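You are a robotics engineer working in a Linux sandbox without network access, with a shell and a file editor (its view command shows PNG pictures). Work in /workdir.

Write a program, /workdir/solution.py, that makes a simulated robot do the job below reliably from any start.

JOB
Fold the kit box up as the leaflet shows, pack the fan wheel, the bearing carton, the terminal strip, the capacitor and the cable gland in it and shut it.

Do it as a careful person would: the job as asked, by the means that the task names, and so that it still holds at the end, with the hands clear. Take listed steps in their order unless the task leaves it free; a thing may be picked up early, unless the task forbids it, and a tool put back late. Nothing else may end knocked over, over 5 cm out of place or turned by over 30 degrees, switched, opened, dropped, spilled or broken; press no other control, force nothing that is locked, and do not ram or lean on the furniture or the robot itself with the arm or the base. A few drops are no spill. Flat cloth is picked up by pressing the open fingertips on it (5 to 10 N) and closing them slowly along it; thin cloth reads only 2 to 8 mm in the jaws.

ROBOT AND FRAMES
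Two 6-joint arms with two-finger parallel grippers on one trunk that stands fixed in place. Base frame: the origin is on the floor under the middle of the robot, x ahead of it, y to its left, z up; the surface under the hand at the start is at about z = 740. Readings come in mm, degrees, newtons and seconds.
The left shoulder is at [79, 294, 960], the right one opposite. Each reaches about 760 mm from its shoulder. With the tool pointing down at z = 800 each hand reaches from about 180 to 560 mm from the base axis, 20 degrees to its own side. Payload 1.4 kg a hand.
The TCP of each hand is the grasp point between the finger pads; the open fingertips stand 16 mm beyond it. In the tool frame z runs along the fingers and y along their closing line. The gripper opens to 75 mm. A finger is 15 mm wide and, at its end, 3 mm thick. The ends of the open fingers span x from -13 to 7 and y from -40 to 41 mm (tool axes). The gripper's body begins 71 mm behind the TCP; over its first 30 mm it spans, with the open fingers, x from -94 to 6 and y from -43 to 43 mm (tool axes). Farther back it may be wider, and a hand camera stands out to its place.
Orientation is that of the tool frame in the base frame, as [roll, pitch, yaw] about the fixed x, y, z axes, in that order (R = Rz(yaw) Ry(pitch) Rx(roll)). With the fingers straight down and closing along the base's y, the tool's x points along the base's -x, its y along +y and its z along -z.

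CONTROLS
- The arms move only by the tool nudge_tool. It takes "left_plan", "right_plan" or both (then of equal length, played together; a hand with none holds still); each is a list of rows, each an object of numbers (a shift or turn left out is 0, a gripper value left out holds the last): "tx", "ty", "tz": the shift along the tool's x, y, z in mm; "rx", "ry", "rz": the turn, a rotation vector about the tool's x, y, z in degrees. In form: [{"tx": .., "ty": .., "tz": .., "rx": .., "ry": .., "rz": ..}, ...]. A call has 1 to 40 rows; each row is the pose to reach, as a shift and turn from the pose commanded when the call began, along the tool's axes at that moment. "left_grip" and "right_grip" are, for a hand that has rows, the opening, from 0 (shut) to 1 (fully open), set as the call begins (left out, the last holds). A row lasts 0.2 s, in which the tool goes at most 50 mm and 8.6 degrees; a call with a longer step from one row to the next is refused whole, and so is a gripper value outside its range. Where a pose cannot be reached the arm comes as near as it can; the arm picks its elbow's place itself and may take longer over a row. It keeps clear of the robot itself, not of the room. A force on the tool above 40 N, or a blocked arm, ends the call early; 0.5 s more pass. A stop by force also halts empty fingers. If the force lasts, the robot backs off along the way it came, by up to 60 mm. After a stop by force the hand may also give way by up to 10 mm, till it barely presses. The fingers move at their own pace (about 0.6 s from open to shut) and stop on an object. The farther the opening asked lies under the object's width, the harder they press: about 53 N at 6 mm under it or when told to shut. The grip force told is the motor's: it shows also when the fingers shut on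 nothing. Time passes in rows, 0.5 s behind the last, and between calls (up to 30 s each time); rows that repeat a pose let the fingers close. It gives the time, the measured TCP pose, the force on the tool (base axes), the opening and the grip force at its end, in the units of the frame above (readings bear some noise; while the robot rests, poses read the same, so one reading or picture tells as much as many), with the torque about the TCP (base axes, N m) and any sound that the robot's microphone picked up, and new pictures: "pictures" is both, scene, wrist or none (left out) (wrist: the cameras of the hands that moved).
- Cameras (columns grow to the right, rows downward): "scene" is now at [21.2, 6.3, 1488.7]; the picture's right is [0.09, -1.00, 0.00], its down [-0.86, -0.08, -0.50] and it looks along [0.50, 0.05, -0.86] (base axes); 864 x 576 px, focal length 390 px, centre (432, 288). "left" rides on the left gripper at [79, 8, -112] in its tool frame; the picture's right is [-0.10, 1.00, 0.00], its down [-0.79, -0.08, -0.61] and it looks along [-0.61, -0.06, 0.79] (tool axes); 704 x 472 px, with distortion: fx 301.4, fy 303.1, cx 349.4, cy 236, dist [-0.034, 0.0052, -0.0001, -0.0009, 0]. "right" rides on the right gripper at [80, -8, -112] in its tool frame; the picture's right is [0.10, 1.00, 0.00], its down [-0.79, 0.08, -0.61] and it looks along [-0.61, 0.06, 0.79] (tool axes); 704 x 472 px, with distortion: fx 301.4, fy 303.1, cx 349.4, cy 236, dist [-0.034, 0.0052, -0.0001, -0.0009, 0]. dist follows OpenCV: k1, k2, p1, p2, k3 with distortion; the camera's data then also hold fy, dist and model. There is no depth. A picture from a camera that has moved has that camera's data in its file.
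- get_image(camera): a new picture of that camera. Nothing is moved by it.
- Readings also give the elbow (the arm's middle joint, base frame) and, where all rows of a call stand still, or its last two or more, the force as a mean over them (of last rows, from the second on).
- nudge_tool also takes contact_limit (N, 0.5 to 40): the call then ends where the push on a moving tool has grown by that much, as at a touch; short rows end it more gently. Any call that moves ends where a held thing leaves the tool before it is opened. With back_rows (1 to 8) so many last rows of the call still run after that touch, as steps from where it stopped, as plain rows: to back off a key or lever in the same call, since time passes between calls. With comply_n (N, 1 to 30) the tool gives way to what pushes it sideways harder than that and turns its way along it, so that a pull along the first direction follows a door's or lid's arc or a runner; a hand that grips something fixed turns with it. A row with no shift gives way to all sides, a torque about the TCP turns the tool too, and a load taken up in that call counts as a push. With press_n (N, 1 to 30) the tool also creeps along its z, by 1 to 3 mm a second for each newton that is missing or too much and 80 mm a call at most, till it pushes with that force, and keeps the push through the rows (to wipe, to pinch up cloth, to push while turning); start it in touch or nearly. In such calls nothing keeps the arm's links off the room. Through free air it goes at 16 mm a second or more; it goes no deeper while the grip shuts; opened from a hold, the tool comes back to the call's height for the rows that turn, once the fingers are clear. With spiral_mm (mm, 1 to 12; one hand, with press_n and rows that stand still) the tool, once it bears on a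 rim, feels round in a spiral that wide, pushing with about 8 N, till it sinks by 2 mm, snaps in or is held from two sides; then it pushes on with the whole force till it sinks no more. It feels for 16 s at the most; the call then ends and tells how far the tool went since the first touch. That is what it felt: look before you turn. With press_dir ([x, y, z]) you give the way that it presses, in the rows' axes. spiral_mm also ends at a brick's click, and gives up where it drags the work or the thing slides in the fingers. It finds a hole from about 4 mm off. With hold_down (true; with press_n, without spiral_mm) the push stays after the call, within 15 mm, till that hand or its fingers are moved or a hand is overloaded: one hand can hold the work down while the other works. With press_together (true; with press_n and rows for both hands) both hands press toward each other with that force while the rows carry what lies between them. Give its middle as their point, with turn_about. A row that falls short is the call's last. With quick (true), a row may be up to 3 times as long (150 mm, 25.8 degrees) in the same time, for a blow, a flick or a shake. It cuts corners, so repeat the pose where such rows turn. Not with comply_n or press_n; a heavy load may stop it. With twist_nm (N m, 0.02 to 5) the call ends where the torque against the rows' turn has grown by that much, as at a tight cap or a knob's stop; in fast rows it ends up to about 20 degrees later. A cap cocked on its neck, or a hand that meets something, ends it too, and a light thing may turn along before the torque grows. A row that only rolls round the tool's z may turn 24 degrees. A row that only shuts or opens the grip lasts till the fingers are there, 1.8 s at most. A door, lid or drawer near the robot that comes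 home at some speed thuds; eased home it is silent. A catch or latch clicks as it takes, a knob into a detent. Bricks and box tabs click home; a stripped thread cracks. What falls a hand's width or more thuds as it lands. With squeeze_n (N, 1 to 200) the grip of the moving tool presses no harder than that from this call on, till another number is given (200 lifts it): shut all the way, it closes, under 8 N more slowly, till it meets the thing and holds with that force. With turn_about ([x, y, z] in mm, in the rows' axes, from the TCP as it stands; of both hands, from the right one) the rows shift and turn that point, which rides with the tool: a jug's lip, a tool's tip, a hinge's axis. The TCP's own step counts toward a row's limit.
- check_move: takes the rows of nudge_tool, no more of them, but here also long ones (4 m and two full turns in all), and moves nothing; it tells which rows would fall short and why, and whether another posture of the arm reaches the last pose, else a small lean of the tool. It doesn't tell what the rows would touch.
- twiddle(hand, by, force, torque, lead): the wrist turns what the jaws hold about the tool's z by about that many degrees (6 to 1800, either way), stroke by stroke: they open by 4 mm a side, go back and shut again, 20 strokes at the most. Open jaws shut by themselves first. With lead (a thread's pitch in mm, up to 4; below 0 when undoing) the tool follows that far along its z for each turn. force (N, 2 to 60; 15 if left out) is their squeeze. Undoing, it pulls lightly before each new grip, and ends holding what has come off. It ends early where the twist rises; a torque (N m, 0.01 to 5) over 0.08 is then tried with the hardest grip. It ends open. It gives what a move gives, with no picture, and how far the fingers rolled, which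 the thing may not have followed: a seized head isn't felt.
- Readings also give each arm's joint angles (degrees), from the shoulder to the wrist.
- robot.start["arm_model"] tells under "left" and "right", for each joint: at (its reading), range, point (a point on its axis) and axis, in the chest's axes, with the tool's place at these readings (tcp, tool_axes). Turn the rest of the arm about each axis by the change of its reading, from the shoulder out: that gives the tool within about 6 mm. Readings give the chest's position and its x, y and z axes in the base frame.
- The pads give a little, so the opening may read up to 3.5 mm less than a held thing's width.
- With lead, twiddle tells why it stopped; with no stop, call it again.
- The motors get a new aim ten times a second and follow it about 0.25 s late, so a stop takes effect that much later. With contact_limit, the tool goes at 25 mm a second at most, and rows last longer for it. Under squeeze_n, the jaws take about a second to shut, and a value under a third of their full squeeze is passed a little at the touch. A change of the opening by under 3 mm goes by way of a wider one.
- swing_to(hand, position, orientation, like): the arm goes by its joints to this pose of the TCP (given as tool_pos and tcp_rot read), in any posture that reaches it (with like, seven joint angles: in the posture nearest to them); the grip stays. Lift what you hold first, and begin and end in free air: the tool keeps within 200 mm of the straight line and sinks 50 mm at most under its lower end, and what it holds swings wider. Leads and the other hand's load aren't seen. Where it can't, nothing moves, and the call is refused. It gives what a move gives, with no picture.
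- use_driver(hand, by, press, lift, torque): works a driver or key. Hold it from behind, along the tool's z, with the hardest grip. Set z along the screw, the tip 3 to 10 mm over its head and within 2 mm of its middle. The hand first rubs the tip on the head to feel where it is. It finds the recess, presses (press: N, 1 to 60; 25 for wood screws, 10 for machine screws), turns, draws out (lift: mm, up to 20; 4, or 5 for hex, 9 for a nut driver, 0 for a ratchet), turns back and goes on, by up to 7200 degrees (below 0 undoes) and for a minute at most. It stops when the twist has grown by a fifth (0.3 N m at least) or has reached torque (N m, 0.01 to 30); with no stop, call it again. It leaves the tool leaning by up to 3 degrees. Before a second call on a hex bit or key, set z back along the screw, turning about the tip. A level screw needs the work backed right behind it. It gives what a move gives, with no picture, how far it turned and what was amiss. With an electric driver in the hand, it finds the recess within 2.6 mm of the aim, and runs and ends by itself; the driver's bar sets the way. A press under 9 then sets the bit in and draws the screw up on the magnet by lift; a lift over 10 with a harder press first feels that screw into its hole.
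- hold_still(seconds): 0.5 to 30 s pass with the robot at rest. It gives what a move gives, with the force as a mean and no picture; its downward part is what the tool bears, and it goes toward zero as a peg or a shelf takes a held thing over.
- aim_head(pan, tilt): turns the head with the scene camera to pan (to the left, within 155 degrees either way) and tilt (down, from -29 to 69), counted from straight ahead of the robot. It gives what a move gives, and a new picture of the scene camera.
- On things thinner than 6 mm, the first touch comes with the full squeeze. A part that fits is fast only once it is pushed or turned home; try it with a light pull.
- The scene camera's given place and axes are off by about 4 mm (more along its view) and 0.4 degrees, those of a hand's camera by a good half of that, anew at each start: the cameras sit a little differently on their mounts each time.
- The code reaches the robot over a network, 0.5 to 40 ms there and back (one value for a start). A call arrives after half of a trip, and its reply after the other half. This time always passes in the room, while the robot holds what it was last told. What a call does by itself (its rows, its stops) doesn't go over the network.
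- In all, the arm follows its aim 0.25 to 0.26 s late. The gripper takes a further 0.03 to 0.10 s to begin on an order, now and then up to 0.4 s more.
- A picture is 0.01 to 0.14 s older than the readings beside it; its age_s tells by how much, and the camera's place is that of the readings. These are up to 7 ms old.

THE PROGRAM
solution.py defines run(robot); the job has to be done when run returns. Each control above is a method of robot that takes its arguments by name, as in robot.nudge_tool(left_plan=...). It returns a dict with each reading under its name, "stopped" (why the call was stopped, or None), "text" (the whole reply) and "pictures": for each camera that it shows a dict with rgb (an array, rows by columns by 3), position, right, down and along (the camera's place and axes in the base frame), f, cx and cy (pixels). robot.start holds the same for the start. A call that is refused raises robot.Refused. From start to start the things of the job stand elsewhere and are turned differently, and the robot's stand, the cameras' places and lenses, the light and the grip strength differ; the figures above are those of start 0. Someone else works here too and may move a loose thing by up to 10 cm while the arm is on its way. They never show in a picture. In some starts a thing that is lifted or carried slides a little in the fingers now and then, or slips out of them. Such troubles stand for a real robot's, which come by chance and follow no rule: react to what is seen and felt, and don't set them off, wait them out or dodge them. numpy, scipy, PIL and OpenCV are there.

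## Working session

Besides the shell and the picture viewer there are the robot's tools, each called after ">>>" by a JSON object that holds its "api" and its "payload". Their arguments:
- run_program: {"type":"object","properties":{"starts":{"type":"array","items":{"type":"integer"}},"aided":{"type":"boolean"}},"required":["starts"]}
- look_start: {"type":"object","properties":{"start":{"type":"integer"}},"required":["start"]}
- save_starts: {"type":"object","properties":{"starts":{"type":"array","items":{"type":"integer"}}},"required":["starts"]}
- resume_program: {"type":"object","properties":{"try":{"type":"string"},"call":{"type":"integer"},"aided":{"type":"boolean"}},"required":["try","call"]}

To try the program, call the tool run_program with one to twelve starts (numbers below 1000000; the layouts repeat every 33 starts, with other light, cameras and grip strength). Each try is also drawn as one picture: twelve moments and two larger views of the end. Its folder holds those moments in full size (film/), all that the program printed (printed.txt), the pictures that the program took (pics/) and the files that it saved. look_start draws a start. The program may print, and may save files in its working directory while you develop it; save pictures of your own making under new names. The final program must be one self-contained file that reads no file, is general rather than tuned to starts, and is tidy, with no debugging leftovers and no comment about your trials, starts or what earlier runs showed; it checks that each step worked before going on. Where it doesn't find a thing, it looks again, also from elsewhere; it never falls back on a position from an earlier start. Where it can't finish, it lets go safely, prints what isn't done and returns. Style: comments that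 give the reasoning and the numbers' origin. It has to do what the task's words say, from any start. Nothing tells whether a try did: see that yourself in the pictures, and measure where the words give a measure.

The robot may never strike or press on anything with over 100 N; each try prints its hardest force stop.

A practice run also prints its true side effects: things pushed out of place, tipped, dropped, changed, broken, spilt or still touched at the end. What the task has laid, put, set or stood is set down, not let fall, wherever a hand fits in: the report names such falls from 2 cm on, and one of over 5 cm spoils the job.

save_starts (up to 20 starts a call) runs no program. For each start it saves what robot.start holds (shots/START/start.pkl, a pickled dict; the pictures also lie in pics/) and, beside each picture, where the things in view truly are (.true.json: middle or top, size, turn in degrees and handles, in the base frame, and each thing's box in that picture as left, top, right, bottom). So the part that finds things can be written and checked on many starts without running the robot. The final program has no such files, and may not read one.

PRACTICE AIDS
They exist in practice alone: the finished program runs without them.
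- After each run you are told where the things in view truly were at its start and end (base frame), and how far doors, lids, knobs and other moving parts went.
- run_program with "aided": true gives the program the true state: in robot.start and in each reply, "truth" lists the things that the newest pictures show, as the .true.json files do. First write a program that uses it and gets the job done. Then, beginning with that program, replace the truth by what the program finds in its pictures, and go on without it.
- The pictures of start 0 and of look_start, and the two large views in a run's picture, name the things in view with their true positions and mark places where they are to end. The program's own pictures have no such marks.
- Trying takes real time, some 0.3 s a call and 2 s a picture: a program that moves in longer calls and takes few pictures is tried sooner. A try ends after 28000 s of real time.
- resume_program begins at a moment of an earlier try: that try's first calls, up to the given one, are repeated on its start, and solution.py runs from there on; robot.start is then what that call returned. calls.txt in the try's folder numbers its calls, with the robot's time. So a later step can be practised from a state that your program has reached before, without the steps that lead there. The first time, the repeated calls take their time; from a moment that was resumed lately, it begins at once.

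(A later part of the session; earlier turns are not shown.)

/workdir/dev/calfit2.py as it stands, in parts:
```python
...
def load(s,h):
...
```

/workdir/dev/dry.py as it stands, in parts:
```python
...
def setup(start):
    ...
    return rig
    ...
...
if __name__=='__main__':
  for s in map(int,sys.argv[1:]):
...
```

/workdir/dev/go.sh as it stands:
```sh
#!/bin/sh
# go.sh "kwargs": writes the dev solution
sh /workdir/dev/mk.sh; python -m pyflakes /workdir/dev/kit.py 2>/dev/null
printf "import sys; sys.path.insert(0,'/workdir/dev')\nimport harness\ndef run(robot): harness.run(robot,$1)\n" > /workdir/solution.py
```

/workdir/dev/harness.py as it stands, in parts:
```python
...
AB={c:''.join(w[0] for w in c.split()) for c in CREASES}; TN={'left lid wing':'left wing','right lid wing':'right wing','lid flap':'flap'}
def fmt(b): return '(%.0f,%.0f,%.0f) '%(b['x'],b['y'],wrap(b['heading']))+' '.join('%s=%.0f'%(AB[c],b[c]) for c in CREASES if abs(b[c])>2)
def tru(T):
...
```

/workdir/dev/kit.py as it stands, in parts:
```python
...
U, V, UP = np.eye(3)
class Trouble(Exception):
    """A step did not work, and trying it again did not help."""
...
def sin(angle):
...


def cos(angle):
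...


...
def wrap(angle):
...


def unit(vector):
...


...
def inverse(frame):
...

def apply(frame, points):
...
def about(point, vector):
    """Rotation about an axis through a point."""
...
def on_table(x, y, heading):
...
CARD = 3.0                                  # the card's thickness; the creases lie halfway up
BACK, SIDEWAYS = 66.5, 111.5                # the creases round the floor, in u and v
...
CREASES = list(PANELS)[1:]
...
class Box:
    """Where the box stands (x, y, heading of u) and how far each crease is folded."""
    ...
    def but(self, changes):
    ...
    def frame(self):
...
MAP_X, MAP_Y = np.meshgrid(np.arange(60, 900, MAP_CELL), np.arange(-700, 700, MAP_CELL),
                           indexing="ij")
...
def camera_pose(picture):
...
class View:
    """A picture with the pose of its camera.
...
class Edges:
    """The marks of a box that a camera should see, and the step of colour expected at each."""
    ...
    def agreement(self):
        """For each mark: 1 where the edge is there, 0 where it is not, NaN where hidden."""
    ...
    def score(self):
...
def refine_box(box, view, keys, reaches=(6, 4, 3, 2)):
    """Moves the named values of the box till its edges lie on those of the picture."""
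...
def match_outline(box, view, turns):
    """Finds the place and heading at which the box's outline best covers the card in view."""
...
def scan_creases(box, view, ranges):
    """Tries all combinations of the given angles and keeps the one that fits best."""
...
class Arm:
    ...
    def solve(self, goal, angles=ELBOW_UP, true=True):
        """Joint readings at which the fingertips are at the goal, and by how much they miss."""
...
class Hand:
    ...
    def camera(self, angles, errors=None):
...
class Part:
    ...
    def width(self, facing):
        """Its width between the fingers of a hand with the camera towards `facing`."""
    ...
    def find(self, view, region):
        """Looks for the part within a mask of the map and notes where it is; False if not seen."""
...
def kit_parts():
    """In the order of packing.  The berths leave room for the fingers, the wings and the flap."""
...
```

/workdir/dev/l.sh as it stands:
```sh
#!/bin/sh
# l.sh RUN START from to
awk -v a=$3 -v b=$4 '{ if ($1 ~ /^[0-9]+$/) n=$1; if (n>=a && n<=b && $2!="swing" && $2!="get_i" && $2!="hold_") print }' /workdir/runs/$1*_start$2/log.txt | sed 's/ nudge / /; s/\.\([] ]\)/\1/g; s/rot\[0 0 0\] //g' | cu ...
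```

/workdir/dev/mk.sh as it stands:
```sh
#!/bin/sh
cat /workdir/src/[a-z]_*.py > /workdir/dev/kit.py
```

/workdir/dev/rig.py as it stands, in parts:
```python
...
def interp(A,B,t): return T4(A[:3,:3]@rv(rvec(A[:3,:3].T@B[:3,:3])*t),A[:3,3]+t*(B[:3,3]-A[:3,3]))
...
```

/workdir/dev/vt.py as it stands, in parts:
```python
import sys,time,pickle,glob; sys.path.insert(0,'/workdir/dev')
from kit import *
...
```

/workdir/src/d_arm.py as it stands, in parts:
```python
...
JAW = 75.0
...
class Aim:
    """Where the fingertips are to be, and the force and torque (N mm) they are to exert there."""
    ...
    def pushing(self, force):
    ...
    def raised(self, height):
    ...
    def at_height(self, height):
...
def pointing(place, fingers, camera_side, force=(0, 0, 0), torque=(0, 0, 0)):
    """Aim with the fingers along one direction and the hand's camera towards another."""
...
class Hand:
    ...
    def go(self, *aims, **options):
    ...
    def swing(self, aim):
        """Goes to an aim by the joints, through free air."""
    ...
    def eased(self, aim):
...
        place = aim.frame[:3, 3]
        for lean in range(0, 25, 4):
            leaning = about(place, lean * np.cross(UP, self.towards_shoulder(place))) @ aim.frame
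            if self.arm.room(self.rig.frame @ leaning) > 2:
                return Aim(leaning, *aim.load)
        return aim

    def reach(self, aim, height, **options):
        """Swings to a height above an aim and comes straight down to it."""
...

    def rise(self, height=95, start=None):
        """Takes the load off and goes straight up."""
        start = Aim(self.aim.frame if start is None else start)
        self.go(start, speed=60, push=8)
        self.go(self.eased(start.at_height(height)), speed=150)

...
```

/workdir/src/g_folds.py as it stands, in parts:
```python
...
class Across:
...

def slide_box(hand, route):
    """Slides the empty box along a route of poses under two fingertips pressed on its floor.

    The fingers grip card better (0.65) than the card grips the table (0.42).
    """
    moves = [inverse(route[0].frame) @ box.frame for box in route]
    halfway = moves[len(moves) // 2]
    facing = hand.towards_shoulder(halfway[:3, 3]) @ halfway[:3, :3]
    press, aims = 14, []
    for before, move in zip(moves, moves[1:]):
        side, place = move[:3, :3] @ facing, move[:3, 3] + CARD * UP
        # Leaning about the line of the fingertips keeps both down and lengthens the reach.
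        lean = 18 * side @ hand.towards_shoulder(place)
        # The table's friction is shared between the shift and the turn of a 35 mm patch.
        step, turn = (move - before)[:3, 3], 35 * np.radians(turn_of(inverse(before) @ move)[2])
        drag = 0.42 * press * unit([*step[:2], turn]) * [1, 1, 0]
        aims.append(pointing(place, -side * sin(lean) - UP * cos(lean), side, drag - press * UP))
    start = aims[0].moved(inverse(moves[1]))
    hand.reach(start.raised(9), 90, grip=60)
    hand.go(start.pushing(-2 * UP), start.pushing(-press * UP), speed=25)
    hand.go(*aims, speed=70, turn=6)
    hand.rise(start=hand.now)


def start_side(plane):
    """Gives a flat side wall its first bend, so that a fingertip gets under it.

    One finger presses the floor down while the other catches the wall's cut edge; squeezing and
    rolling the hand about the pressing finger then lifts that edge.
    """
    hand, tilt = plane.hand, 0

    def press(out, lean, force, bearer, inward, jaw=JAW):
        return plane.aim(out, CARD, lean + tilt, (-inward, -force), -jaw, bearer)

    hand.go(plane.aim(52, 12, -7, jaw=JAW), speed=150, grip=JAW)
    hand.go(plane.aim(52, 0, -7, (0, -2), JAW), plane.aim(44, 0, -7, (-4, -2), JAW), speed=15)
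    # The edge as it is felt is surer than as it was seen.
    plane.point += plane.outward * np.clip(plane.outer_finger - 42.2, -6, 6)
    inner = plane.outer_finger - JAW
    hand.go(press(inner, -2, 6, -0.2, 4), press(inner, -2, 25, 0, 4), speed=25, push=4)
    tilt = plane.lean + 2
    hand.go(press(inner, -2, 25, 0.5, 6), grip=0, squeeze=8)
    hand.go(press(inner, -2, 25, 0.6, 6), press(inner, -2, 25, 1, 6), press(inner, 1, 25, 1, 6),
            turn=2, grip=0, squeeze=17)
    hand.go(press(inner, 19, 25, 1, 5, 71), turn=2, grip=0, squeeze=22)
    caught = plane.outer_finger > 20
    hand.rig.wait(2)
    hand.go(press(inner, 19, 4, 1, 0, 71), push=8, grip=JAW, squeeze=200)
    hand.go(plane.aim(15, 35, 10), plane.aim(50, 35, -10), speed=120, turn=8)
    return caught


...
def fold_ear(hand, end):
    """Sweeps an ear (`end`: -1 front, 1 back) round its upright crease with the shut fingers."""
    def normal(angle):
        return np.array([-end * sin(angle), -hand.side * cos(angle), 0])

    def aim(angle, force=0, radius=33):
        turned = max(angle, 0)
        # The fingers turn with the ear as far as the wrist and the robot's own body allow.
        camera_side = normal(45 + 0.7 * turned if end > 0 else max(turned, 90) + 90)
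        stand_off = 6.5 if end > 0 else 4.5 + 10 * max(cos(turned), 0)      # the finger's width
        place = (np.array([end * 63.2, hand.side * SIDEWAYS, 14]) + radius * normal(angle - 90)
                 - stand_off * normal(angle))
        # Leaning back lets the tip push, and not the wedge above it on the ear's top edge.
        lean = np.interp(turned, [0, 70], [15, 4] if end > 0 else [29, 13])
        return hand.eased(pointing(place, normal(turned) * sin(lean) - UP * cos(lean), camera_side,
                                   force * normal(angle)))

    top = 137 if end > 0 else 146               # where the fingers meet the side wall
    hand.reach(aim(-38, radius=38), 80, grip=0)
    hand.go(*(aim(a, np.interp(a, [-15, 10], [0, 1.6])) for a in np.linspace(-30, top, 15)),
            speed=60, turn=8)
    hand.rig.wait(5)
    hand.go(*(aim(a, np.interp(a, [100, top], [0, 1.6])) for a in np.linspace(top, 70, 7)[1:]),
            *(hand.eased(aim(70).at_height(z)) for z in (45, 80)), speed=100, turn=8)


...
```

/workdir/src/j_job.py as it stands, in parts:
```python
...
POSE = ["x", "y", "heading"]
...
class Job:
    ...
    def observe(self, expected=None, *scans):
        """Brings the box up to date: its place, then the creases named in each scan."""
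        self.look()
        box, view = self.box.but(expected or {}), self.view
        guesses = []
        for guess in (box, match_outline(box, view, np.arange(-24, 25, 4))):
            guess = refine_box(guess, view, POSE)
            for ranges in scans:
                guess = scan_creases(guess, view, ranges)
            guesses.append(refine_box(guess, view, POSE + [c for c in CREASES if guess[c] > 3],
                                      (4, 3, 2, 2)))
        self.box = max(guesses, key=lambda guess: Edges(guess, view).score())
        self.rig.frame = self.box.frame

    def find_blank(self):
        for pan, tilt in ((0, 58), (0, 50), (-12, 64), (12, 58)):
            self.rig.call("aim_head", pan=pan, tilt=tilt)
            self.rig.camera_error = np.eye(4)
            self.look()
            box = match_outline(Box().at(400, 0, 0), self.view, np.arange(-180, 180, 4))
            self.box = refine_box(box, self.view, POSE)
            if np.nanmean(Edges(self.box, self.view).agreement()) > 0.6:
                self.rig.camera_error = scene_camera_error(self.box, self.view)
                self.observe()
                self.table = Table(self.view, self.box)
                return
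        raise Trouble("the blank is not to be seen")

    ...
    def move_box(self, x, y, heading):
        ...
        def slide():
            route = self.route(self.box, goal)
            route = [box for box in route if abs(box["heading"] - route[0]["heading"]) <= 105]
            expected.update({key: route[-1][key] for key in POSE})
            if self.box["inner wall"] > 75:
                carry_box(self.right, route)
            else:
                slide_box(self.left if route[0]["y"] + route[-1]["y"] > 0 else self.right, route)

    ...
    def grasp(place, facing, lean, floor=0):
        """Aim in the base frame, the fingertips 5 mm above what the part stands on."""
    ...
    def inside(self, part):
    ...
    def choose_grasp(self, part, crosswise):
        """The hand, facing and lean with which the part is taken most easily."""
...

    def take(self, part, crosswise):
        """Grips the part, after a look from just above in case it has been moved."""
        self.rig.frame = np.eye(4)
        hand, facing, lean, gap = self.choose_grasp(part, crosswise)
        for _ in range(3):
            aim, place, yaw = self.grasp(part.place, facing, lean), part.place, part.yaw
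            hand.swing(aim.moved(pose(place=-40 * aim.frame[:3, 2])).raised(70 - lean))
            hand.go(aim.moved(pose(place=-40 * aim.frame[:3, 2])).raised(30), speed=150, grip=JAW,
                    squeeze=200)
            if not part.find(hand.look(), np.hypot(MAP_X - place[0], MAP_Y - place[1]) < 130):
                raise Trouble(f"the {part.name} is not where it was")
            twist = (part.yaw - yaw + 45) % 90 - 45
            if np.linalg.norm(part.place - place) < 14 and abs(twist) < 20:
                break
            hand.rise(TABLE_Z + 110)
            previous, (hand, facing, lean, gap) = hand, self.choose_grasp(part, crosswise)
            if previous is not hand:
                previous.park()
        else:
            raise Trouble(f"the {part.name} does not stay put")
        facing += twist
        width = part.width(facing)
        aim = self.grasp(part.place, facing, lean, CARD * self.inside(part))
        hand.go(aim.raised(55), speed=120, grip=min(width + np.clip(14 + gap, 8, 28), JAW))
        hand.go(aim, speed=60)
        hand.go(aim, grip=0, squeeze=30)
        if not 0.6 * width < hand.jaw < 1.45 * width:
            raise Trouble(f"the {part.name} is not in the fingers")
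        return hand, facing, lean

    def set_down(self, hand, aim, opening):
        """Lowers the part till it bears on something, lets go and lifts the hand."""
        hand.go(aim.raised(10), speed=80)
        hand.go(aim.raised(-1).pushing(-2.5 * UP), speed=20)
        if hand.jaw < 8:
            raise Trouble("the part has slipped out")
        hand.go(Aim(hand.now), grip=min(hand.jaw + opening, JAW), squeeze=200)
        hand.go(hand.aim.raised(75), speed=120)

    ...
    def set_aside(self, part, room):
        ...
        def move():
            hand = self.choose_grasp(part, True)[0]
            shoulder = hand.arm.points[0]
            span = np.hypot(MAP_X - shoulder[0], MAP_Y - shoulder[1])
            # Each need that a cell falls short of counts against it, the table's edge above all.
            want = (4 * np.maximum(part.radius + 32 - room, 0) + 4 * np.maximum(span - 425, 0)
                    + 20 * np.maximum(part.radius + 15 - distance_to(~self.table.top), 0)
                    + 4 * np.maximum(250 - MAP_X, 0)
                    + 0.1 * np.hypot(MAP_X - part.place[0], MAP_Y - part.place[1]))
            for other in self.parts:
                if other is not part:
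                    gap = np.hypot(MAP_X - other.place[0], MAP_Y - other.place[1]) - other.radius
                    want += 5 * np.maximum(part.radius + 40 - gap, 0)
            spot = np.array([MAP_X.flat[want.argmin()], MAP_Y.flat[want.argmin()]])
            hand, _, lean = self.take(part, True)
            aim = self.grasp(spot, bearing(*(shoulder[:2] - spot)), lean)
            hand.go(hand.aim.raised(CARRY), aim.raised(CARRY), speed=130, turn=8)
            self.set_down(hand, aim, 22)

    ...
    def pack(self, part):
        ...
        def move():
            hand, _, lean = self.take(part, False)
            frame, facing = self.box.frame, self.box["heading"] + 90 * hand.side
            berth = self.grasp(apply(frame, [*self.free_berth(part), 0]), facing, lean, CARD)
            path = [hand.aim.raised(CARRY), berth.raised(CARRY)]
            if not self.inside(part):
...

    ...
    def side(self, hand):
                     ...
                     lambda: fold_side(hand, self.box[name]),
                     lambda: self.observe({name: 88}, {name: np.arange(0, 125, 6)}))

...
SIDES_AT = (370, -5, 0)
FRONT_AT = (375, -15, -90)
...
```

```bash
cd /workdir; python - <<'EOF'
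import pickle,glob
for run,name,ns in (('078_start16','capacitor',(57,60,65,70,79,82)),('078_start16','cable gland',(92,95,104,107)),('078_start2','terminal strip',range(69,90))):
  for n in ns:
    for f in glob.glob(f'/workdir/runs/{run}/p{n:03d}_*.pkl'):
        p=pickle.load(open(f,'rb')); print(n,f[-9:-4],[(t['centre'],t['yaw']) for t in p['truth'] if t['name']==name])
EOF
dev/l.sh 078 2 72 82 150; grep "out of reach" runs/078_start16/log.txt | cut -c1-330; dev/l.sh 078 16 117 124;  W=350 C=4 python dev/v.py 078_start16 60l 65l 70l 95r
```

```text
57 scene [([619.0, 247.0, 749.0], 125.0)]
60 _left [([619.0, 247.0, 749.0], 125.0)]
65 _left [([619.0, 247.0, 749.0], 125.0)]
70 _left [([619.0, 247.0, 749.0], 125.0)]
79 scene [([650.0, 232.0, 749.0], 115.0)]
82 _left [([650.0, 232.0, 749.0], 115.0)]
92 scene [([487.0, -226.0, 751.0], -60.0)]
95 right [([487.0, -226.0, 751.0], -60.0)]
104 scene [([442.0, -271.0, 751.0], -58.0)]
107 right [([442.0, -271.0, 751.0], -58.0)]
70 scene [([558.0, 206.0, 751.0], -131.0)]
73 _left [([558.0, 206.0, 751.0], -131.0)]
83 scene [([552.0, 212.0, 751.0], -140.0)]
72 take:1639 |l aim[559 214 816] got[557.8 212.9 814.4] F[0 0 1] jaw74.9
73 take:1641 |l aim[559 214 816] got[557.8 212.9 814.4] F[-1 0 0] jaw74.9
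74 take:1655 |l aim[563 220 801] got[563.2 218.4 802 ] F[2 0 0] jaw57.0
75 take:1656 |l aim[563 220 746] got[564 218.4 752.3] F[0 0 0] jaw57.0
76 take:1657 |l aim[563 220 746] got[561.4 219.3 748.4] F[1 0 0] jaw29.5
77 achieve:1531 |l aim[481 236 779] got[526.5 229.4 777.4] rot[0 0 34] F[-2 1 1] jaw0.0 STOP stopped in row 8 (left hand): the held thing left the too
79 let_go:1518 |l aim[527 229 777] got[526.1 229.3 777.1] F[0 0 0] jaw14.2
80 let_go:1523 |l aim[519 226 822] got[518.4 227.4 818.8] F[-3 1 0] jaw14.2
81 let_go:1523 |l aim[519 226 877] got[517.3 226.9 872.6] rot[0 1 0] F[1 0 0] jaw14.2
126 nudge set_down:1665 |l aim[342 243 749] got[339.7 243.1 753.8] rot[0 0 0] F[1 -1 -3] jaw38.9 left hand out of reach, approached as far as the arm can: row 2 (row 2: the arm would meet the robot's body; short by 4.0 mm and 1.0 degrees)
129 nudge let_go:1523 |l aim[310 249 787] got[337.9 243. 756.8] rot[0 0 0] F[0 1 1] jaw52.9 left hand out of reach, approached as far as the arm can: row 1 (row 1: the arm would meet the robot's body; short by 10.0 mm and 0.0 degrees)
130 nudge let_go:1523 |l aim[338 243 812] got[338. 244.1 759.1] rot[0 0 0] F[0 0 0] jaw52.9 left hand out of reach, approached as far as the arm can: row 1 (row 1: the arm would meet the robot's body; short by 16.0 mm and 0.0 degrees)
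  OBS (392,-35,32)  ag0.96  ERR x+3 y+7 h-0
119 take:1639 |l aim[659 125 809] got[652.6 128 798.7] rot[0 2 0] F[1 0 1] jaw75.0
120 take:1641 |l aim[659 125 809] got[655.4 127.3 802 ] rot[0 1 0] F[1 0 0] jaw75.0
121 take:1655 |l aim[687 136 805] got[688.8 134.4 808.6] rot[0 -1 0] F[3 -2 1] jaw67.9
122 take:1656 |l aim[687 136 750] got[688.9 134.9 754.7] F[1 0 -1] jaw67.9
123 take:1657 |l aim[687 136 750] got[690.2 135.2 755.3] F[-3 0 -1] jaw38.9
124 achieve:1531 |l aim[342 243 783] got[337 243.9 778.4] rot[0 1 0] F[-1 -1 2] jaw38.9
```

View /workdir/pics/a.png

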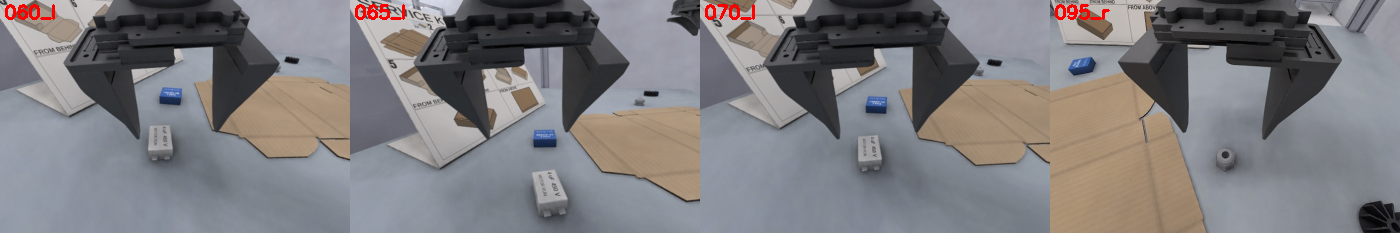

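```bash
cd /workdir; cat > dev/hp.py <<'EOF'
"""part estimates in saved pictures against truth: hp.py RUNPREFIX..."""
import sys,os; sys.path.insert(0,'/workdir/dev')
from vt import *
def views(run,cams=('left','right')):
    js=sorted(glob.glob(run+'/job*.pkl'),key=lambda f:int(f.split('job')[1][:-4])); job=pickle.load(open(js[-1],'rb'))[1]
    s0=pickle.load(open(sorted(glob.glob(run+'/p*_scene.pkl'))[-1],'rb'))
    for f in sorted(glob.glob(run+'/p*.pkl')):
        n=int(os.path.basename(f)[1:4]); c=f.split('_')[-1][:-4]
        if n<57 or c not in cams: continue
        p=pickle.load(open(f,'rb'))
        if c=='scene': cam=camera_pose(p)@p['err']
        else:
            h=job.rig.hands[c]; cam=h.camera(h.arm.solve(camera_pose(p)@inverse(h.mount),true=False)[0])
        yield n,c,job,p,View(p,cam)
def offset(run):
    import re; l=[x for x in open(run+'/log.txt') if 'OBS' in x][0]; return np.array([float(re.search(' %s([+-][0-9]+)'%k,l.split('ERR')[1]).group(1)) for k in 'xy'])
if __name__=='__main__':
  for a in sys.argv[1:]:
   for run in sorted(glob.glob(f'/workdir/runs/{a}*')):
    off=offset(run); out=[]
    for n,c,job,p,v in views(run):
        tipp=apply(v.camera@inverse(job.rig.hands[c].mount),[0,0,40])
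        for part in kit_parts():
            t=[t for t in p['truth'] if t['name']==part.name]
            if t and np.linalg.norm(t[0]['centre'][:2]-tipp[:2])<60:
                q=np.array(t[0]['centre'][:2])+off; ok=part.find(v,np.hypot(MAP_X-q[0],MAP_Y-q[1])<130)
                out.append('%d %s %s'%(n,part.name.split()[-1][:5],('(%.0f,%.0f,%.0f)'%(*(part.place-q),0 if part.round else (part.yaw-t[0]['yaw']+45)%90-45)) if ok else 'MISS'))
    print(run[-7:],'; '.join(out))
EOF
python dev/hp.py 078 2>&1 | tail
```

```text
_start0 60 wheel (0,-4,0); 73 gland (1,-3,0)
start13 60 capac (-3,1,-1); 73 carto (1,1,1); 86 strip (0,0,0)
start16 60 capac (37,-20,1); 65 capac (4,-2,-1); 70 capac (10,-6,-1); 82 capac (5,-4,-1); 95 gland (-0,-2,0); 107 gland (-1,-1,0); 120 carto (6,-1,-2)
_start2 60 capac (-1,-1,4); 73 strip (-2,3,3)
start22 
start29 60 capac (-7,2,0); 74 carto (-1,0,0); 87 gland (2,-3,0); 100 wheel (2,-3,0)
```

```bash
cd /workdir; cat > dev/sp.py <<'EOF'
from hp import *
for a in sys.argv[1:]:
  for run in sorted(glob.glob(f'/workdir/runs/{a}*')):
    off=offset(run); res={}
    for n,c,job,p,v in list(views(run,('scene',)))[::int(os.environ.get('K',2))]:
        if n<int(os.environ.get('N',0)): continue
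        for part in kit_parts():
            t=[t for t in p['truth'] if t['name']==part.name]
            if t:
                q=np.array(t[0]['centre'][:2])+off; ok=part.find(v,job.table.wide)
                res.setdefault(part.name.split()[-1][:5],[]).append(('%.0f,%.0f,%.0f'%(*(part.place-q),0 if part.round else (part.yaw-t[0]['yaw']+45)%90-45)) if ok else 'MISS%d'%n)
    print(run[-7:],{k:' '.join(dict.fromkeys(x)) [:60] for k,x in res.items()})
EOF
cd dev; K=4 python sp.py 078 2>&1 | tail
```

```text
_start0 {'wheel': '-2,-1,0 -3,-1,0', 'carto': '3,2,0 3,3,0', 'strip': '2,2,3 2,2,1', 'capac': '4,-2,1 3,-2,-1', 'gland': '0,-2,0 0,-3,0'}
start13 {'wheel': '-3,-0,0 -3,0,0', 'carto': '-2,1,1 -3,0,1 -3,0,-1', 'strip': '-2,1,6 -2,1,5 -2,2,3', 'capac': '-3,0,1 -4,2,3 -5,2,3', 'gland': '1,-3,0 1,-2,0'}
start16 {'wheel': '-4,0,0', 'carto': '4,-0,0 2,2,0', 'strip': '2,2,-2', 'capac': '5,-2,-1 6,2,1 6,2,3', 'gland': '0,-1,0 -1,-1,0 -0,-2,0'}
_start2 {'wheel': '-1,2,0 -1,1,0', 'carto': '-2,1,-2 -1,1,-2 -2,0,-2', 'strip': '-0,2,-5 0,2,-4', 'capac': '-1,-2,2 -1,0,0 -1,0,2', 'gland': '1,-1,0'}
start22 {'wheel': '-2,2,0', 'carto': '-1,5,0', 'strip': '-2,4,6', 'capac': '-5,2,0', 'gland': '0,-1,0'}
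start29 {'wheel': '-2,-1,0 -0,-1,0', 'carto': '1,1,0 -1,1,0', 'strip': '-1,0,-6 -1,0,-4', 'capac': '-3,2,4 -4,-0,0', 'gland': '3,-1,0 2,-3,0'}
```

```bash
cd /workdir; python - <<'EOF'
p='/workdir/src/g_folds.py'; s=open(p).read()
old=s[s.index("def slide_box("):s.index("def start_side(")]
new='''def slide_box(rig, route):
    """Slides the blank along a route of poses, with the fingertips of both hands pressed on it.

    The fingers grip card better (0.65) than the card grips the table (0.42), and 250 mm apart
    they can turn it too.
    """
    moves = [inverse(route[0].frame) @ box.frame for box in route]
    across = 90 - route[len(route) // 2]["heading"]
    if max(route[0]["left side"], route[0]["right side"]) > 20:     # keep off the raised walls
        across = min((45, 135, 180, 225, 315, 360), key=lambda angle: abs(wrap(angle - across - 1)))
    press, paths = 10, {}
    for hand in rig.hands.values():
        own = hand.side * rig.frame[1, :3]
        places = [apply(move, 125 * hand.side * np.array([cos(across), sin(across), 0]) + CARD * UP)
                  for move in moves]
        drags = [0 * UP, *(0.45 * press * unit(step) for step in np.diff(places, axis=0))]
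        paths[hand] = [hand.eased(pointing(place, -own * sin(22) - UP * cos(22), own, drag - press * UP))
                       for place, drag in zip(places, drags)]
        hand.reach(paths[hand][0].raised(9), 90, grip=0)
    rig.move({hand: [path[0].pushing(-2 * UP), path[0]] for hand, path in paths.items()}, speed=25)
    rig.move(paths, speed=60)
    ends = {hand: Aim(hand.now) for hand in paths}
    rig.move({hand: [end, end.raised(10), hand.eased(end.at_height(85))]
              for hand, end in ends.items()}, speed=120, push=5)


'''
s=s.replace(old,new)
old=s[s.index("    def aim(angle, force=0, radius=33):"):s.index("    top = 137")]
new='''    def aim(angle, force=0, radius=33):
        turned = max(angle, 0)
        place = (np.array([end * 63.2, hand.side * SIDEWAYS, 14]) + radius * normal(angle - 90)
                 - normal(angle) * (6.5 if end > 0 else 4.5))
        # The fingers turn with the ear as far as the wrist allows.
        camera_side = normal(45 + 0.7 * turned if end > 0 else max(turned, 25) + 90)
        # Leaning back lets the tip push, and not the wedge above it on the ear's top edge.
        # Leaning along a front ear keeps the hand's body off the robot's own.
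        back = np.interp(turned, [0, 70], [15, 4] if end > 0 else [27, 13])
        along = np.interp(turned, [30, 90], [30, 0]) * (end < 0)
        upright = pointing(place, -UP, camera_side, force * normal(angle))
        leaning = (about(place, back * np.cross(normal(turned), UP))
                   @ about(place, along * np.cross(normal(turned - 90), UP)) @ upright.frame)
        return hand.eased(Aim(leaning, *upright.load))

'''
s=s.replace(old,new)
open(p,'w').write(s)

p='/workdir/src/d_arm.py'; s=open(p).read()
s=s.replace('''    def rise(self, height=95, start=None):
        """Takes the load off and goes straight up."""
        start = Aim(self.aim.frame if start is None else start)
''','''    def rise(self, height=95):
        """Takes the load off and goes straight up."""
        start = Aim(self.aim.frame)
''')
s=s.replace('''        """The aim, leaning towards the shoulder as far as the arm's reach demands."""
        place = aim.frame[:3, 3]
        for lean in range(0, 25, 4):''','''        """The aim, leaning towards the shoulder as far as the arm's reach demands."""
        place = aim.frame[:3, 3]
        for lean in range(0, 33, 4):''')
open(p,'w').write(s)

p='/workdir/src/j_job.py'; s=open(p).read()
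s=s.replace('''                slide_box(self.left if route[0]["y"] + route[-1]["y"] > 0 else self.right, route)''','''                slide_box(self.rig, route)''')
s=s.replace('''<= 105]''','''<= 100]''')
old=s[s.index("        box, view = self.box.but(expected or {}), self.view"):s.index("    def find_blank")]
new='''        box, view, fits = self.box.but(expected or {}), self.view, []
        # The search widens till the edges agree: as expected, moved, or turned any way.
        for turns in (None, np.arange(-24, 25, 4), np.arange(-180, 180, 5)):
            guess = refine_box(box if turns is None else match_outline(box, view, turns), view, POSE)
            for ranges in scans:
                guess = scan_creases(guess, view, ranges)
            guess = refine_box(guess, view, POSE + [c for c in CREASES if abs(guess[c]) > 3], (4, 3, 2, 2))
            fits.append((Edges(guess, view).score(), guess))
            if np.nanmean(Edges(guess, view).agreement()) > (0.85 if turns is None else 0.62):
                break
        self.box = max(fits, key=lambda fit: fit[0])[1]
        self.rig.frame = self.box.frame

'''
s=s.replace(old,new)
s=s.replace('''lambda: self.observe({name: 88}, {name: np.arange(0, 125, 6)}))''','''lambda: self.observe({name: 88, f"{hand.name} front ear": -12, f"{hand.name} back ear": -12},
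                                          {name: np.arange(0, 125, 6)}))''')
old=s[s.index("    def take("):s.index("    def set_down(")]
new='''    def take(self, part, hand, facing, lean, gap):
        self.rig.frame, width = np.eye(4), part.width(facing)
        aim = self.grasp(part.place, facing, lean, CARD * self.inside(part))
        hand.swing(hand.eased(aim.raised(75)))
        hand.go(aim.raised(45), speed=150, grip=min(width + np.clip(14 + gap, 8, 28), JAW), squeeze=200)
        hand.go(aim, speed=70)
        hand.go(aim, grip=0, squeeze=30)
        if not 0.6 * width < hand.jaw < 1.45 * width:
            raise Trouble(f"the {part.name} is not in the fingers")

'''
s=s.replace(old,new)
s=s.replace('''            hand = self.choose_grasp(part, True)[0]
''','''            hand, facing, lean, gap = self.choose_grasp(part, True)
''')
s=s.replace('''                    + 4 * np.maximum(250 - MAP_X, 0)
''','''                    + 4 * np.maximum(250 - MAP_X, 0) + 4 * np.maximum(260 + 4 * lean - span, 0)
''')
s=s.replace('''            hand, _, lean = self.take(part, True)
''','''            self.take(part, hand, facing, lean, gap)
''')
s=s.replace('''            hand, _, lean = self.take(part, False)
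''','''            hand, facing, lean, gap = self.choose_grasp(part, False)
            self.take(part, hand, facing, lean, gap)
''')
s=s.replace("hand.go(hand.aim.raised(75), speed=120)","hand.go(hand.eased(hand.aim.raised(75)), speed=120)")
open(p,'w').write(s)
EOF
sh dev/go.sh "film=('bend the','roll the','raise the','wing','the flap','shut the')"; python -c "
import sys; sys.path.insert(0,'dev'); from dry import *
rig=setup(2)
for at in ((370,-5,0),(388,-15,-5),(388,10,5),(310,-80,0),(310,0,0)):
  print(at,[run(rig,at,h.name+str(e),lambda:fold_ear(h,e)) for h in (rig.left,rig.right) for e in (-1,1)])
B=lambda at,**k: Box({q.replace('_',' '):v for q,v in k.items()}).at(*at)
route=lambda a,b,**k:[B(np.array(a)+t*(np.array(b)-a),**k) for t in np.linspace(0,1,13)]
for a,b,k in (((514,-116,-166),(440,-60,-70),{}),((486,-15,175),(420,-10,275),{}),((341,-155,7),(370,-5,0),{}),((354,-167,-11),(370,-5,0),{}),((377,65,-17),(370,-5,0),{}),((442,11,45),(370,-5,0),{}),(SIDES_AT,FRONT_AT,dict(left_side=88)),((310,-80,0),FRONT_AT,dict(left_side=88)),((400,0,-80),FRONT_AT,dict(left_side=88))):
  print(a,run(rig,a,'slide',lambda:slide_box(rig,route(a,b,**k))))
rig.frame=np.eye(4); h=rig.left
"

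```

```text
Traceback (most recent call last):
  File "<string>", line 5, in <module>
    print(at,[run(rig,at,h.name+str(e),lambda:fold_ear(h,e)) for h in (rig.left,rig.right) for e in (-1,1)])
              ~~~^^^^^^^^^^^^^^^^^^^^^^^^^^^^^^^^^^^^^^^^^^^
  File "/workdir/dev/dry.py", line 29, in run
    R=[r for r in rec if r]; w=min(R); return '%s:%dc %.0f%s%d@%s%d x%.0f %s'%(name,len(rec)-len(R),*w[:5],min(r[5] for r in R),e)
                               ~~~^^^
ValueError: min() iterable argument is empty
```

```bash
cd /workdir; cat > /tmp/e.py <<'EOF'
import sys; sys.path.insert(0,'/workdir/dev'); from dry import *
rig=setup(2); hand=rig.left; end=-1
def normal(a): return np.array([-end*sin(a),-hand.side*cos(a),0])
def aim(angle,fac,along,back,radius=33):
    turned=max(angle,0); place=np.array([end*63.2,hand.side*SIDEWAYS,14])+radius*normal(angle-90)-normal(angle)*4.5
    up=pointing(place,-UP,normal(max(turned,fac)+90))
    return about(place,back*np.cross(normal(turned),UP))@about(place,along*np.cross(normal(turned-90),UP))@up.frame
for at in ((370,-5,0),(310,-80,0),(310,0,0)):
  for along in (0,15,30):
    o=[]
    for fac in (20,30,40,50):
        T=on_table(*at)@aim(-30,fac,along,27); q,m=hand.arm.solve(T); o.append('%d:%s m%.0f'%(fac,q[3:].round(),m))
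    print(at,along,*o)
EOF
python /tmp/e.py
```

```text
(370, -5, 0) 0 20:[  -0.   67. -118.] m32 30:[   1.   67. -116.] m0 40:[   2.   67. -105.] m0 50:[  3.  67. -95.] m0
(370, -5, 0) 15 20:[  25.   59. -118.] m79 30:[  26.   59. -118.] m41 40:[  26.   59. -118.] m2 50:[  27.   59. -108.] m0
(370, -5, 0) 30 20:[  50.   57. -118.] m123 30:[  50.   56. -118.] m85 40:[  50.   56. -118.] m47 50:[  51.   56. -118.] m9
(310, -80, 0) 0 20:[ -10.   75. -101.] m0 30:[ -9.  75. -91.] m0 40:[ -7.  75. -81.] m0 50:[ -6.  75. -71.] m0
(310, -80, 0) 15 20:[  10.   60. -115.] m0 30:[  11.   61. -104.] m0 40:[ 12.  61. -94.] m0 50:[ 13.  61. -84.] m0
(310, -80, 0) 30 20:[  34.   51. -118.] m46 30:[  34.   51. -118.] m8 40:[  35.   51. -110.] m0 50:[ 35.  51. -99.] m0
(310, 0, 0) 0 20:[  -7.   69. -117.] m0 30:[  -6.   70. -106.] m0 40:[ -4.  70. -96.] m0 50:[ -3.  70. -86.] m0
(310, 0, 0) 15 20:[  17.   59. -118.] m55 30:[  18.   59. -118.] m16 40:[  18.   59. -112.] m0 50:[  19.   59. -101.] m0
(310, 0, 0) 30 20:[  40.   55. -118.] m107 30:[  41.   55. -118.] m68 40:[  41.   55. -118.] m30 50:[  41.   54. -116.] m0
```

```bash
cd /workdir; ls; ls src dev; wc -l src/*.py; ls runs | tail -15
```

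```text
dev
pics
runs
shots
solution.py
src
start0
dev:
__pycache__
blank_mean.npy
blank_med.png
cal24.pkl
cal3.pkl
calfit1.py
calfit2.py
calres13.pkl
calres2.pkl
calres24.pkl
calres29.pkl
calres8.pkl
dry.py
feas.py
fing.py
flatfit.py
geom.py
go.sh
harness.py
hp.py
kin.py
kit.py
l.sh
lg.py
lidk.py
mk.sh
mont.py
pin.py
rect.py
rig.py
s2.py
s3.py
s4.py
s5.py
sp.py
st.py
steps.py
steps_f.py
steps_old.py
survey.py
t.py
top.py
tp.py
util.py
v.py
vt.py

src:
a_geom.py
b_box.py
c_view.py
d_arm.py
e_calib.py
f_parts.py
g_folds.py
h_lid.py
j_job.py
   99 src/a_geom.py
  114 src/b_box.py
  239 src/c_view.py
  305 src/d_arm.py
  122 src/e_calib.py
  134 src/f_parts.py
  254 src/g_folds.py
  183 src/h_lid.py
  386 src/j_job.py
 1836 total
073_start13
073_start6
073_start8
074_start13
074_start6
074_start8
075_start2
076_start2
077_start2
078_start0
078_start13
078_start16
078_start2
078_start22
078_start29
```

```bash
cd /workdir; cat src/a_geom.py src/b_box.py
```

```text
"""Fold the kit box as the leaflet shows, pack the five parts and shut the lid.

Units are mm, degrees and newtons.  The box frame has its origin on the table under the middle of
the box's floor; u points to the lid, v to the left of that, z up.
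"""
from contextlib import suppress

import cv2
import numpy as np
from scipy.ndimage import binary_fill_holes, map_coordinates
from scipy.optimize import least_squares
from scipy.spatial.transform import Rotation
from scipy.stats.qmc import Halton

TABLE_Z = 740.0
HANDS = ("left", "right")
SIDE = {"left": 1, "right": -1}
OTHER = {"left": "right", "right": "left"}
U, V, UP = np.eye(3)


class Trouble(Exception):
    """A step did not work, and trying it again did not help."""


# ---------------------------------------------------------------------------------- geometry

def sin(angle):
    return np.sin(np.radians(angle))


def cos(angle):
    return np.cos(np.radians(angle))


def bearing(x, y):
    return np.degrees(np.arctan2(y, x))


def wrap(angle):
    return (angle + 180) % 360 - 180


def unit(vector):
    return np.asarray(vector, float) / (np.linalg.norm(vector) + 1e-9)


def rotation(vector):
    """Matrix of a rotation vector in degrees."""
    return cv2.Rodrigues(np.radians(np.asarray(vector, float)))[0]


def turn_of(matrix):
    """Rotation vector in degrees of a matrix or a pose."""
    return np.degrees(cv2.Rodrigues(matrix[:3, :3].copy())[0].ravel())


def pose(matrix=np.eye(3), place=(0, 0, 0)):
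    result = np.eye(4)
    result[:3, :3], result[:3, 3] = matrix, place
    return result


def small_pose(six):
    """Pose from a shift and a rotation vector."""
    return pose(rotation(six[3:]), six[:3])


def six_of(frame):
    return np.r_[frame[:3, 3], turn_of(frame)]


def inverse(frame):
    return pose(frame[:3, :3].T, -frame[:3, :3].T @ frame[:3, 3])


def apply(frame, points):
    return np.asarray(points, float) @ frame[:3, :3].T + frame[:3, 3]


def about(point, vector):
    """Rotation about an axis through a point."""
    matrix = rotation(vector)
    return pose(matrix, point - matrix @ np.asarray(point, float))


def shifted(frame, shift):
    return pose(frame[:3, :3], frame[:3, 3] + shift)


def between(start, end, share):
    turn = rotation(share * turn_of(inverse(start) @ end))
    return pose(start[:3, :3] @ turn, start[:3, 3] + share * (end - start)[:3, 3])


def on_table(x, y, heading):
    return pose(rotation(heading * UP), [x, y, TABLE_Z])


# ---------------------------------------------------------------------------------- the box

CARD = 3.0                                  # the card's thickness; the creases lie halfway up
BACK, SIDEWAYS = 66.5, 111.5                # the creases round the floor, in u and v
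WALL, LID = 45.2, 122.9                     # from crease to crease


class Panel:
    """One stiff piece of the flat blank: its crease, its cut edges and the piece it hangs on."""

    def __init__(self, parent, crease, cuts, corners=()):
        self.parent = parent
        points = np.array([*crease, *corners, *(p for line in cuts for p in line)], float)
        self.outline = cv2.convexHull(points.astype("float32"))[:, 0].astype(float)
        middle = self.outline.mean(0)
        self.normals = np.array([self.outward(a, b, middle)[:2] for a, b in
                                 zip(self.outline, np.roll(self.outline, -1, 0))])
        self.reach = (self.normals * self.outline).sum(1)
        self.pivot = np.r_[points[0], CARD / 2]
        self.axis = np.cross(UP, self.outward(points[0], points[1], middle))
        # Marks to look for, 5 mm apart: place, direction out of the panel, cut edge or crease.
        self.marks = []
        for line in cuts + [crease] * (parent is not None):
            for a, b in zip(np.array(line, float), np.array(line[1:], float)):
                count = int(np.linalg.norm(b - a) / 5)
                for share in (np.arange(count) + 0.5) / max(count, 1):
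                    self.marks.append([*(a + share * (b - a)), CARD / 2,
                                       *self.outward(a, b, middle), line is not crease])

    @staticmethod
    def outward(a, b, middle):
        normal = unit([b[1] - a[1], a[0] - b[0], 0])
        return normal * np.sign(normal[:2] @ (a - middle))


def blank_panels():
    """The blank as measured in pictures of it lying flat, parents first."""
    def across(u, v):
        return [(u, -v), (u, v)]

    def ends(*line):
        return [list(line), [(u, -v) for u, v in line]]

    tabbed = [(-118.5, 108.8), (-162.2, 106.5), (-162.2, 79), (-165.3, 77), (-165.3, 47),
              (-162.2, 45), (-162.2, 0)]
    panels = {
        "floor": Panel(None, across(BACK, SIDEWAYS), [], across(-BACK, SIDEWAYS)),
        "front wall": Panel("floor", across(-BACK, 111.5), ends((-BACK, 111.5), (-111.6, 111.5))),
        "wall top": Panel("front wall", across(-111.6, 108), [], across(-118.5, 108)),
        "inner wall": Panel("wall top", across(-118.5, 108.8), ends(*tabbed)),
        "back wall": Panel("floor", across(BACK, 111.5), ends((BACK, 111.5), (111.7, 111.5))),
        "lid": Panel("back wall", across(111.7, 107), [], across(234.6, 107)),
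        "flap": Panel("lid", across(234.6, 102.5),
                      ends((234.6, 102.5), (271.3, 90.4), (271.3, 0))),
    }
    for hand, s in SIDE.items():
        side = hand + " side"
        panels[side] = Panel("floor", [(-63.2, s * SIDEWAYS), (63.2, s * SIDEWAYS)],
                             [[(-63.2, s * 156.5), (63.2, s * 156.5)]])
        for name, root, corner, end in ((" front ear", -63.2, -104, -123.5),
                                        (" back ear", 63.2, 97, 115)):
            cut = [(root, s * 115), (end, s * 115), (end, s * 145), (corner, s * 155),
                   (root, s * 155)]
            panels[hand + name] = Panel(side, [cut[0], cut[-1]], [cut])
        cut = [(u, s * v) for u, v in ((117, 107), (121, 120), (135, 133), (157, 145), (214, 145),
                                       (227.3, 107))]
        panels[hand + " wing"] = Panel("lid", [cut[0], cut[-1]], [cut])
    return panels


PANELS = blank_panels()
CREASES = list(PANELS)[1:]
MARKS = np.array([mark for panel in PANELS.values() for mark in panel.marks])
OWNER = np.array([i for i, panel in enumerate(PANELS.values()) for _ in panel.marks])


class Box:
    """Where the box stands (x, y, heading of u) and how far each crease is folded."""

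    KEYS = ["x", "y", "heading"] + CREASES

    def __init__(self, values=None):
        self.values = {**dict.fromkeys(self.KEYS, 0.0), **(values or {})}

    def __getitem__(self, key):
        return self.values[key]

    def but(self, changes):
        return Box({**self.values, **changes})

    def at(self, x, y, heading):
        return self.but({"x": x, "y": y, "heading": heading})

    @property
    def frame(self):
        return on_table(self["x"], self["y"], self["heading"])

    def panel_frames(self):
        """For each panel, what takes it from the flat blank to its place in the base frame."""
        frames = {"floor": self.frame}
        for name in CREASES:
            panel = PANELS[name]
            frames[name] = frames[panel.parent] @ about(panel.pivot, panel.axis * self[name])
        return np.array(list(frames.values()))

    def outlines(self):
        return [apply(frame, np.c_[panel.outline, np.full(len(panel.outline), CARD / 2)])
                for frame, panel in zip(self.panel_frames(), PANELS.values())]

    def edge_points(self):
        frames = self.panel_frames()[OWNER]
        return np.einsum("nij,nj->ni", frames[:, :3, :3], MARKS[:, :3]) + frames[:, :3, 3]
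```

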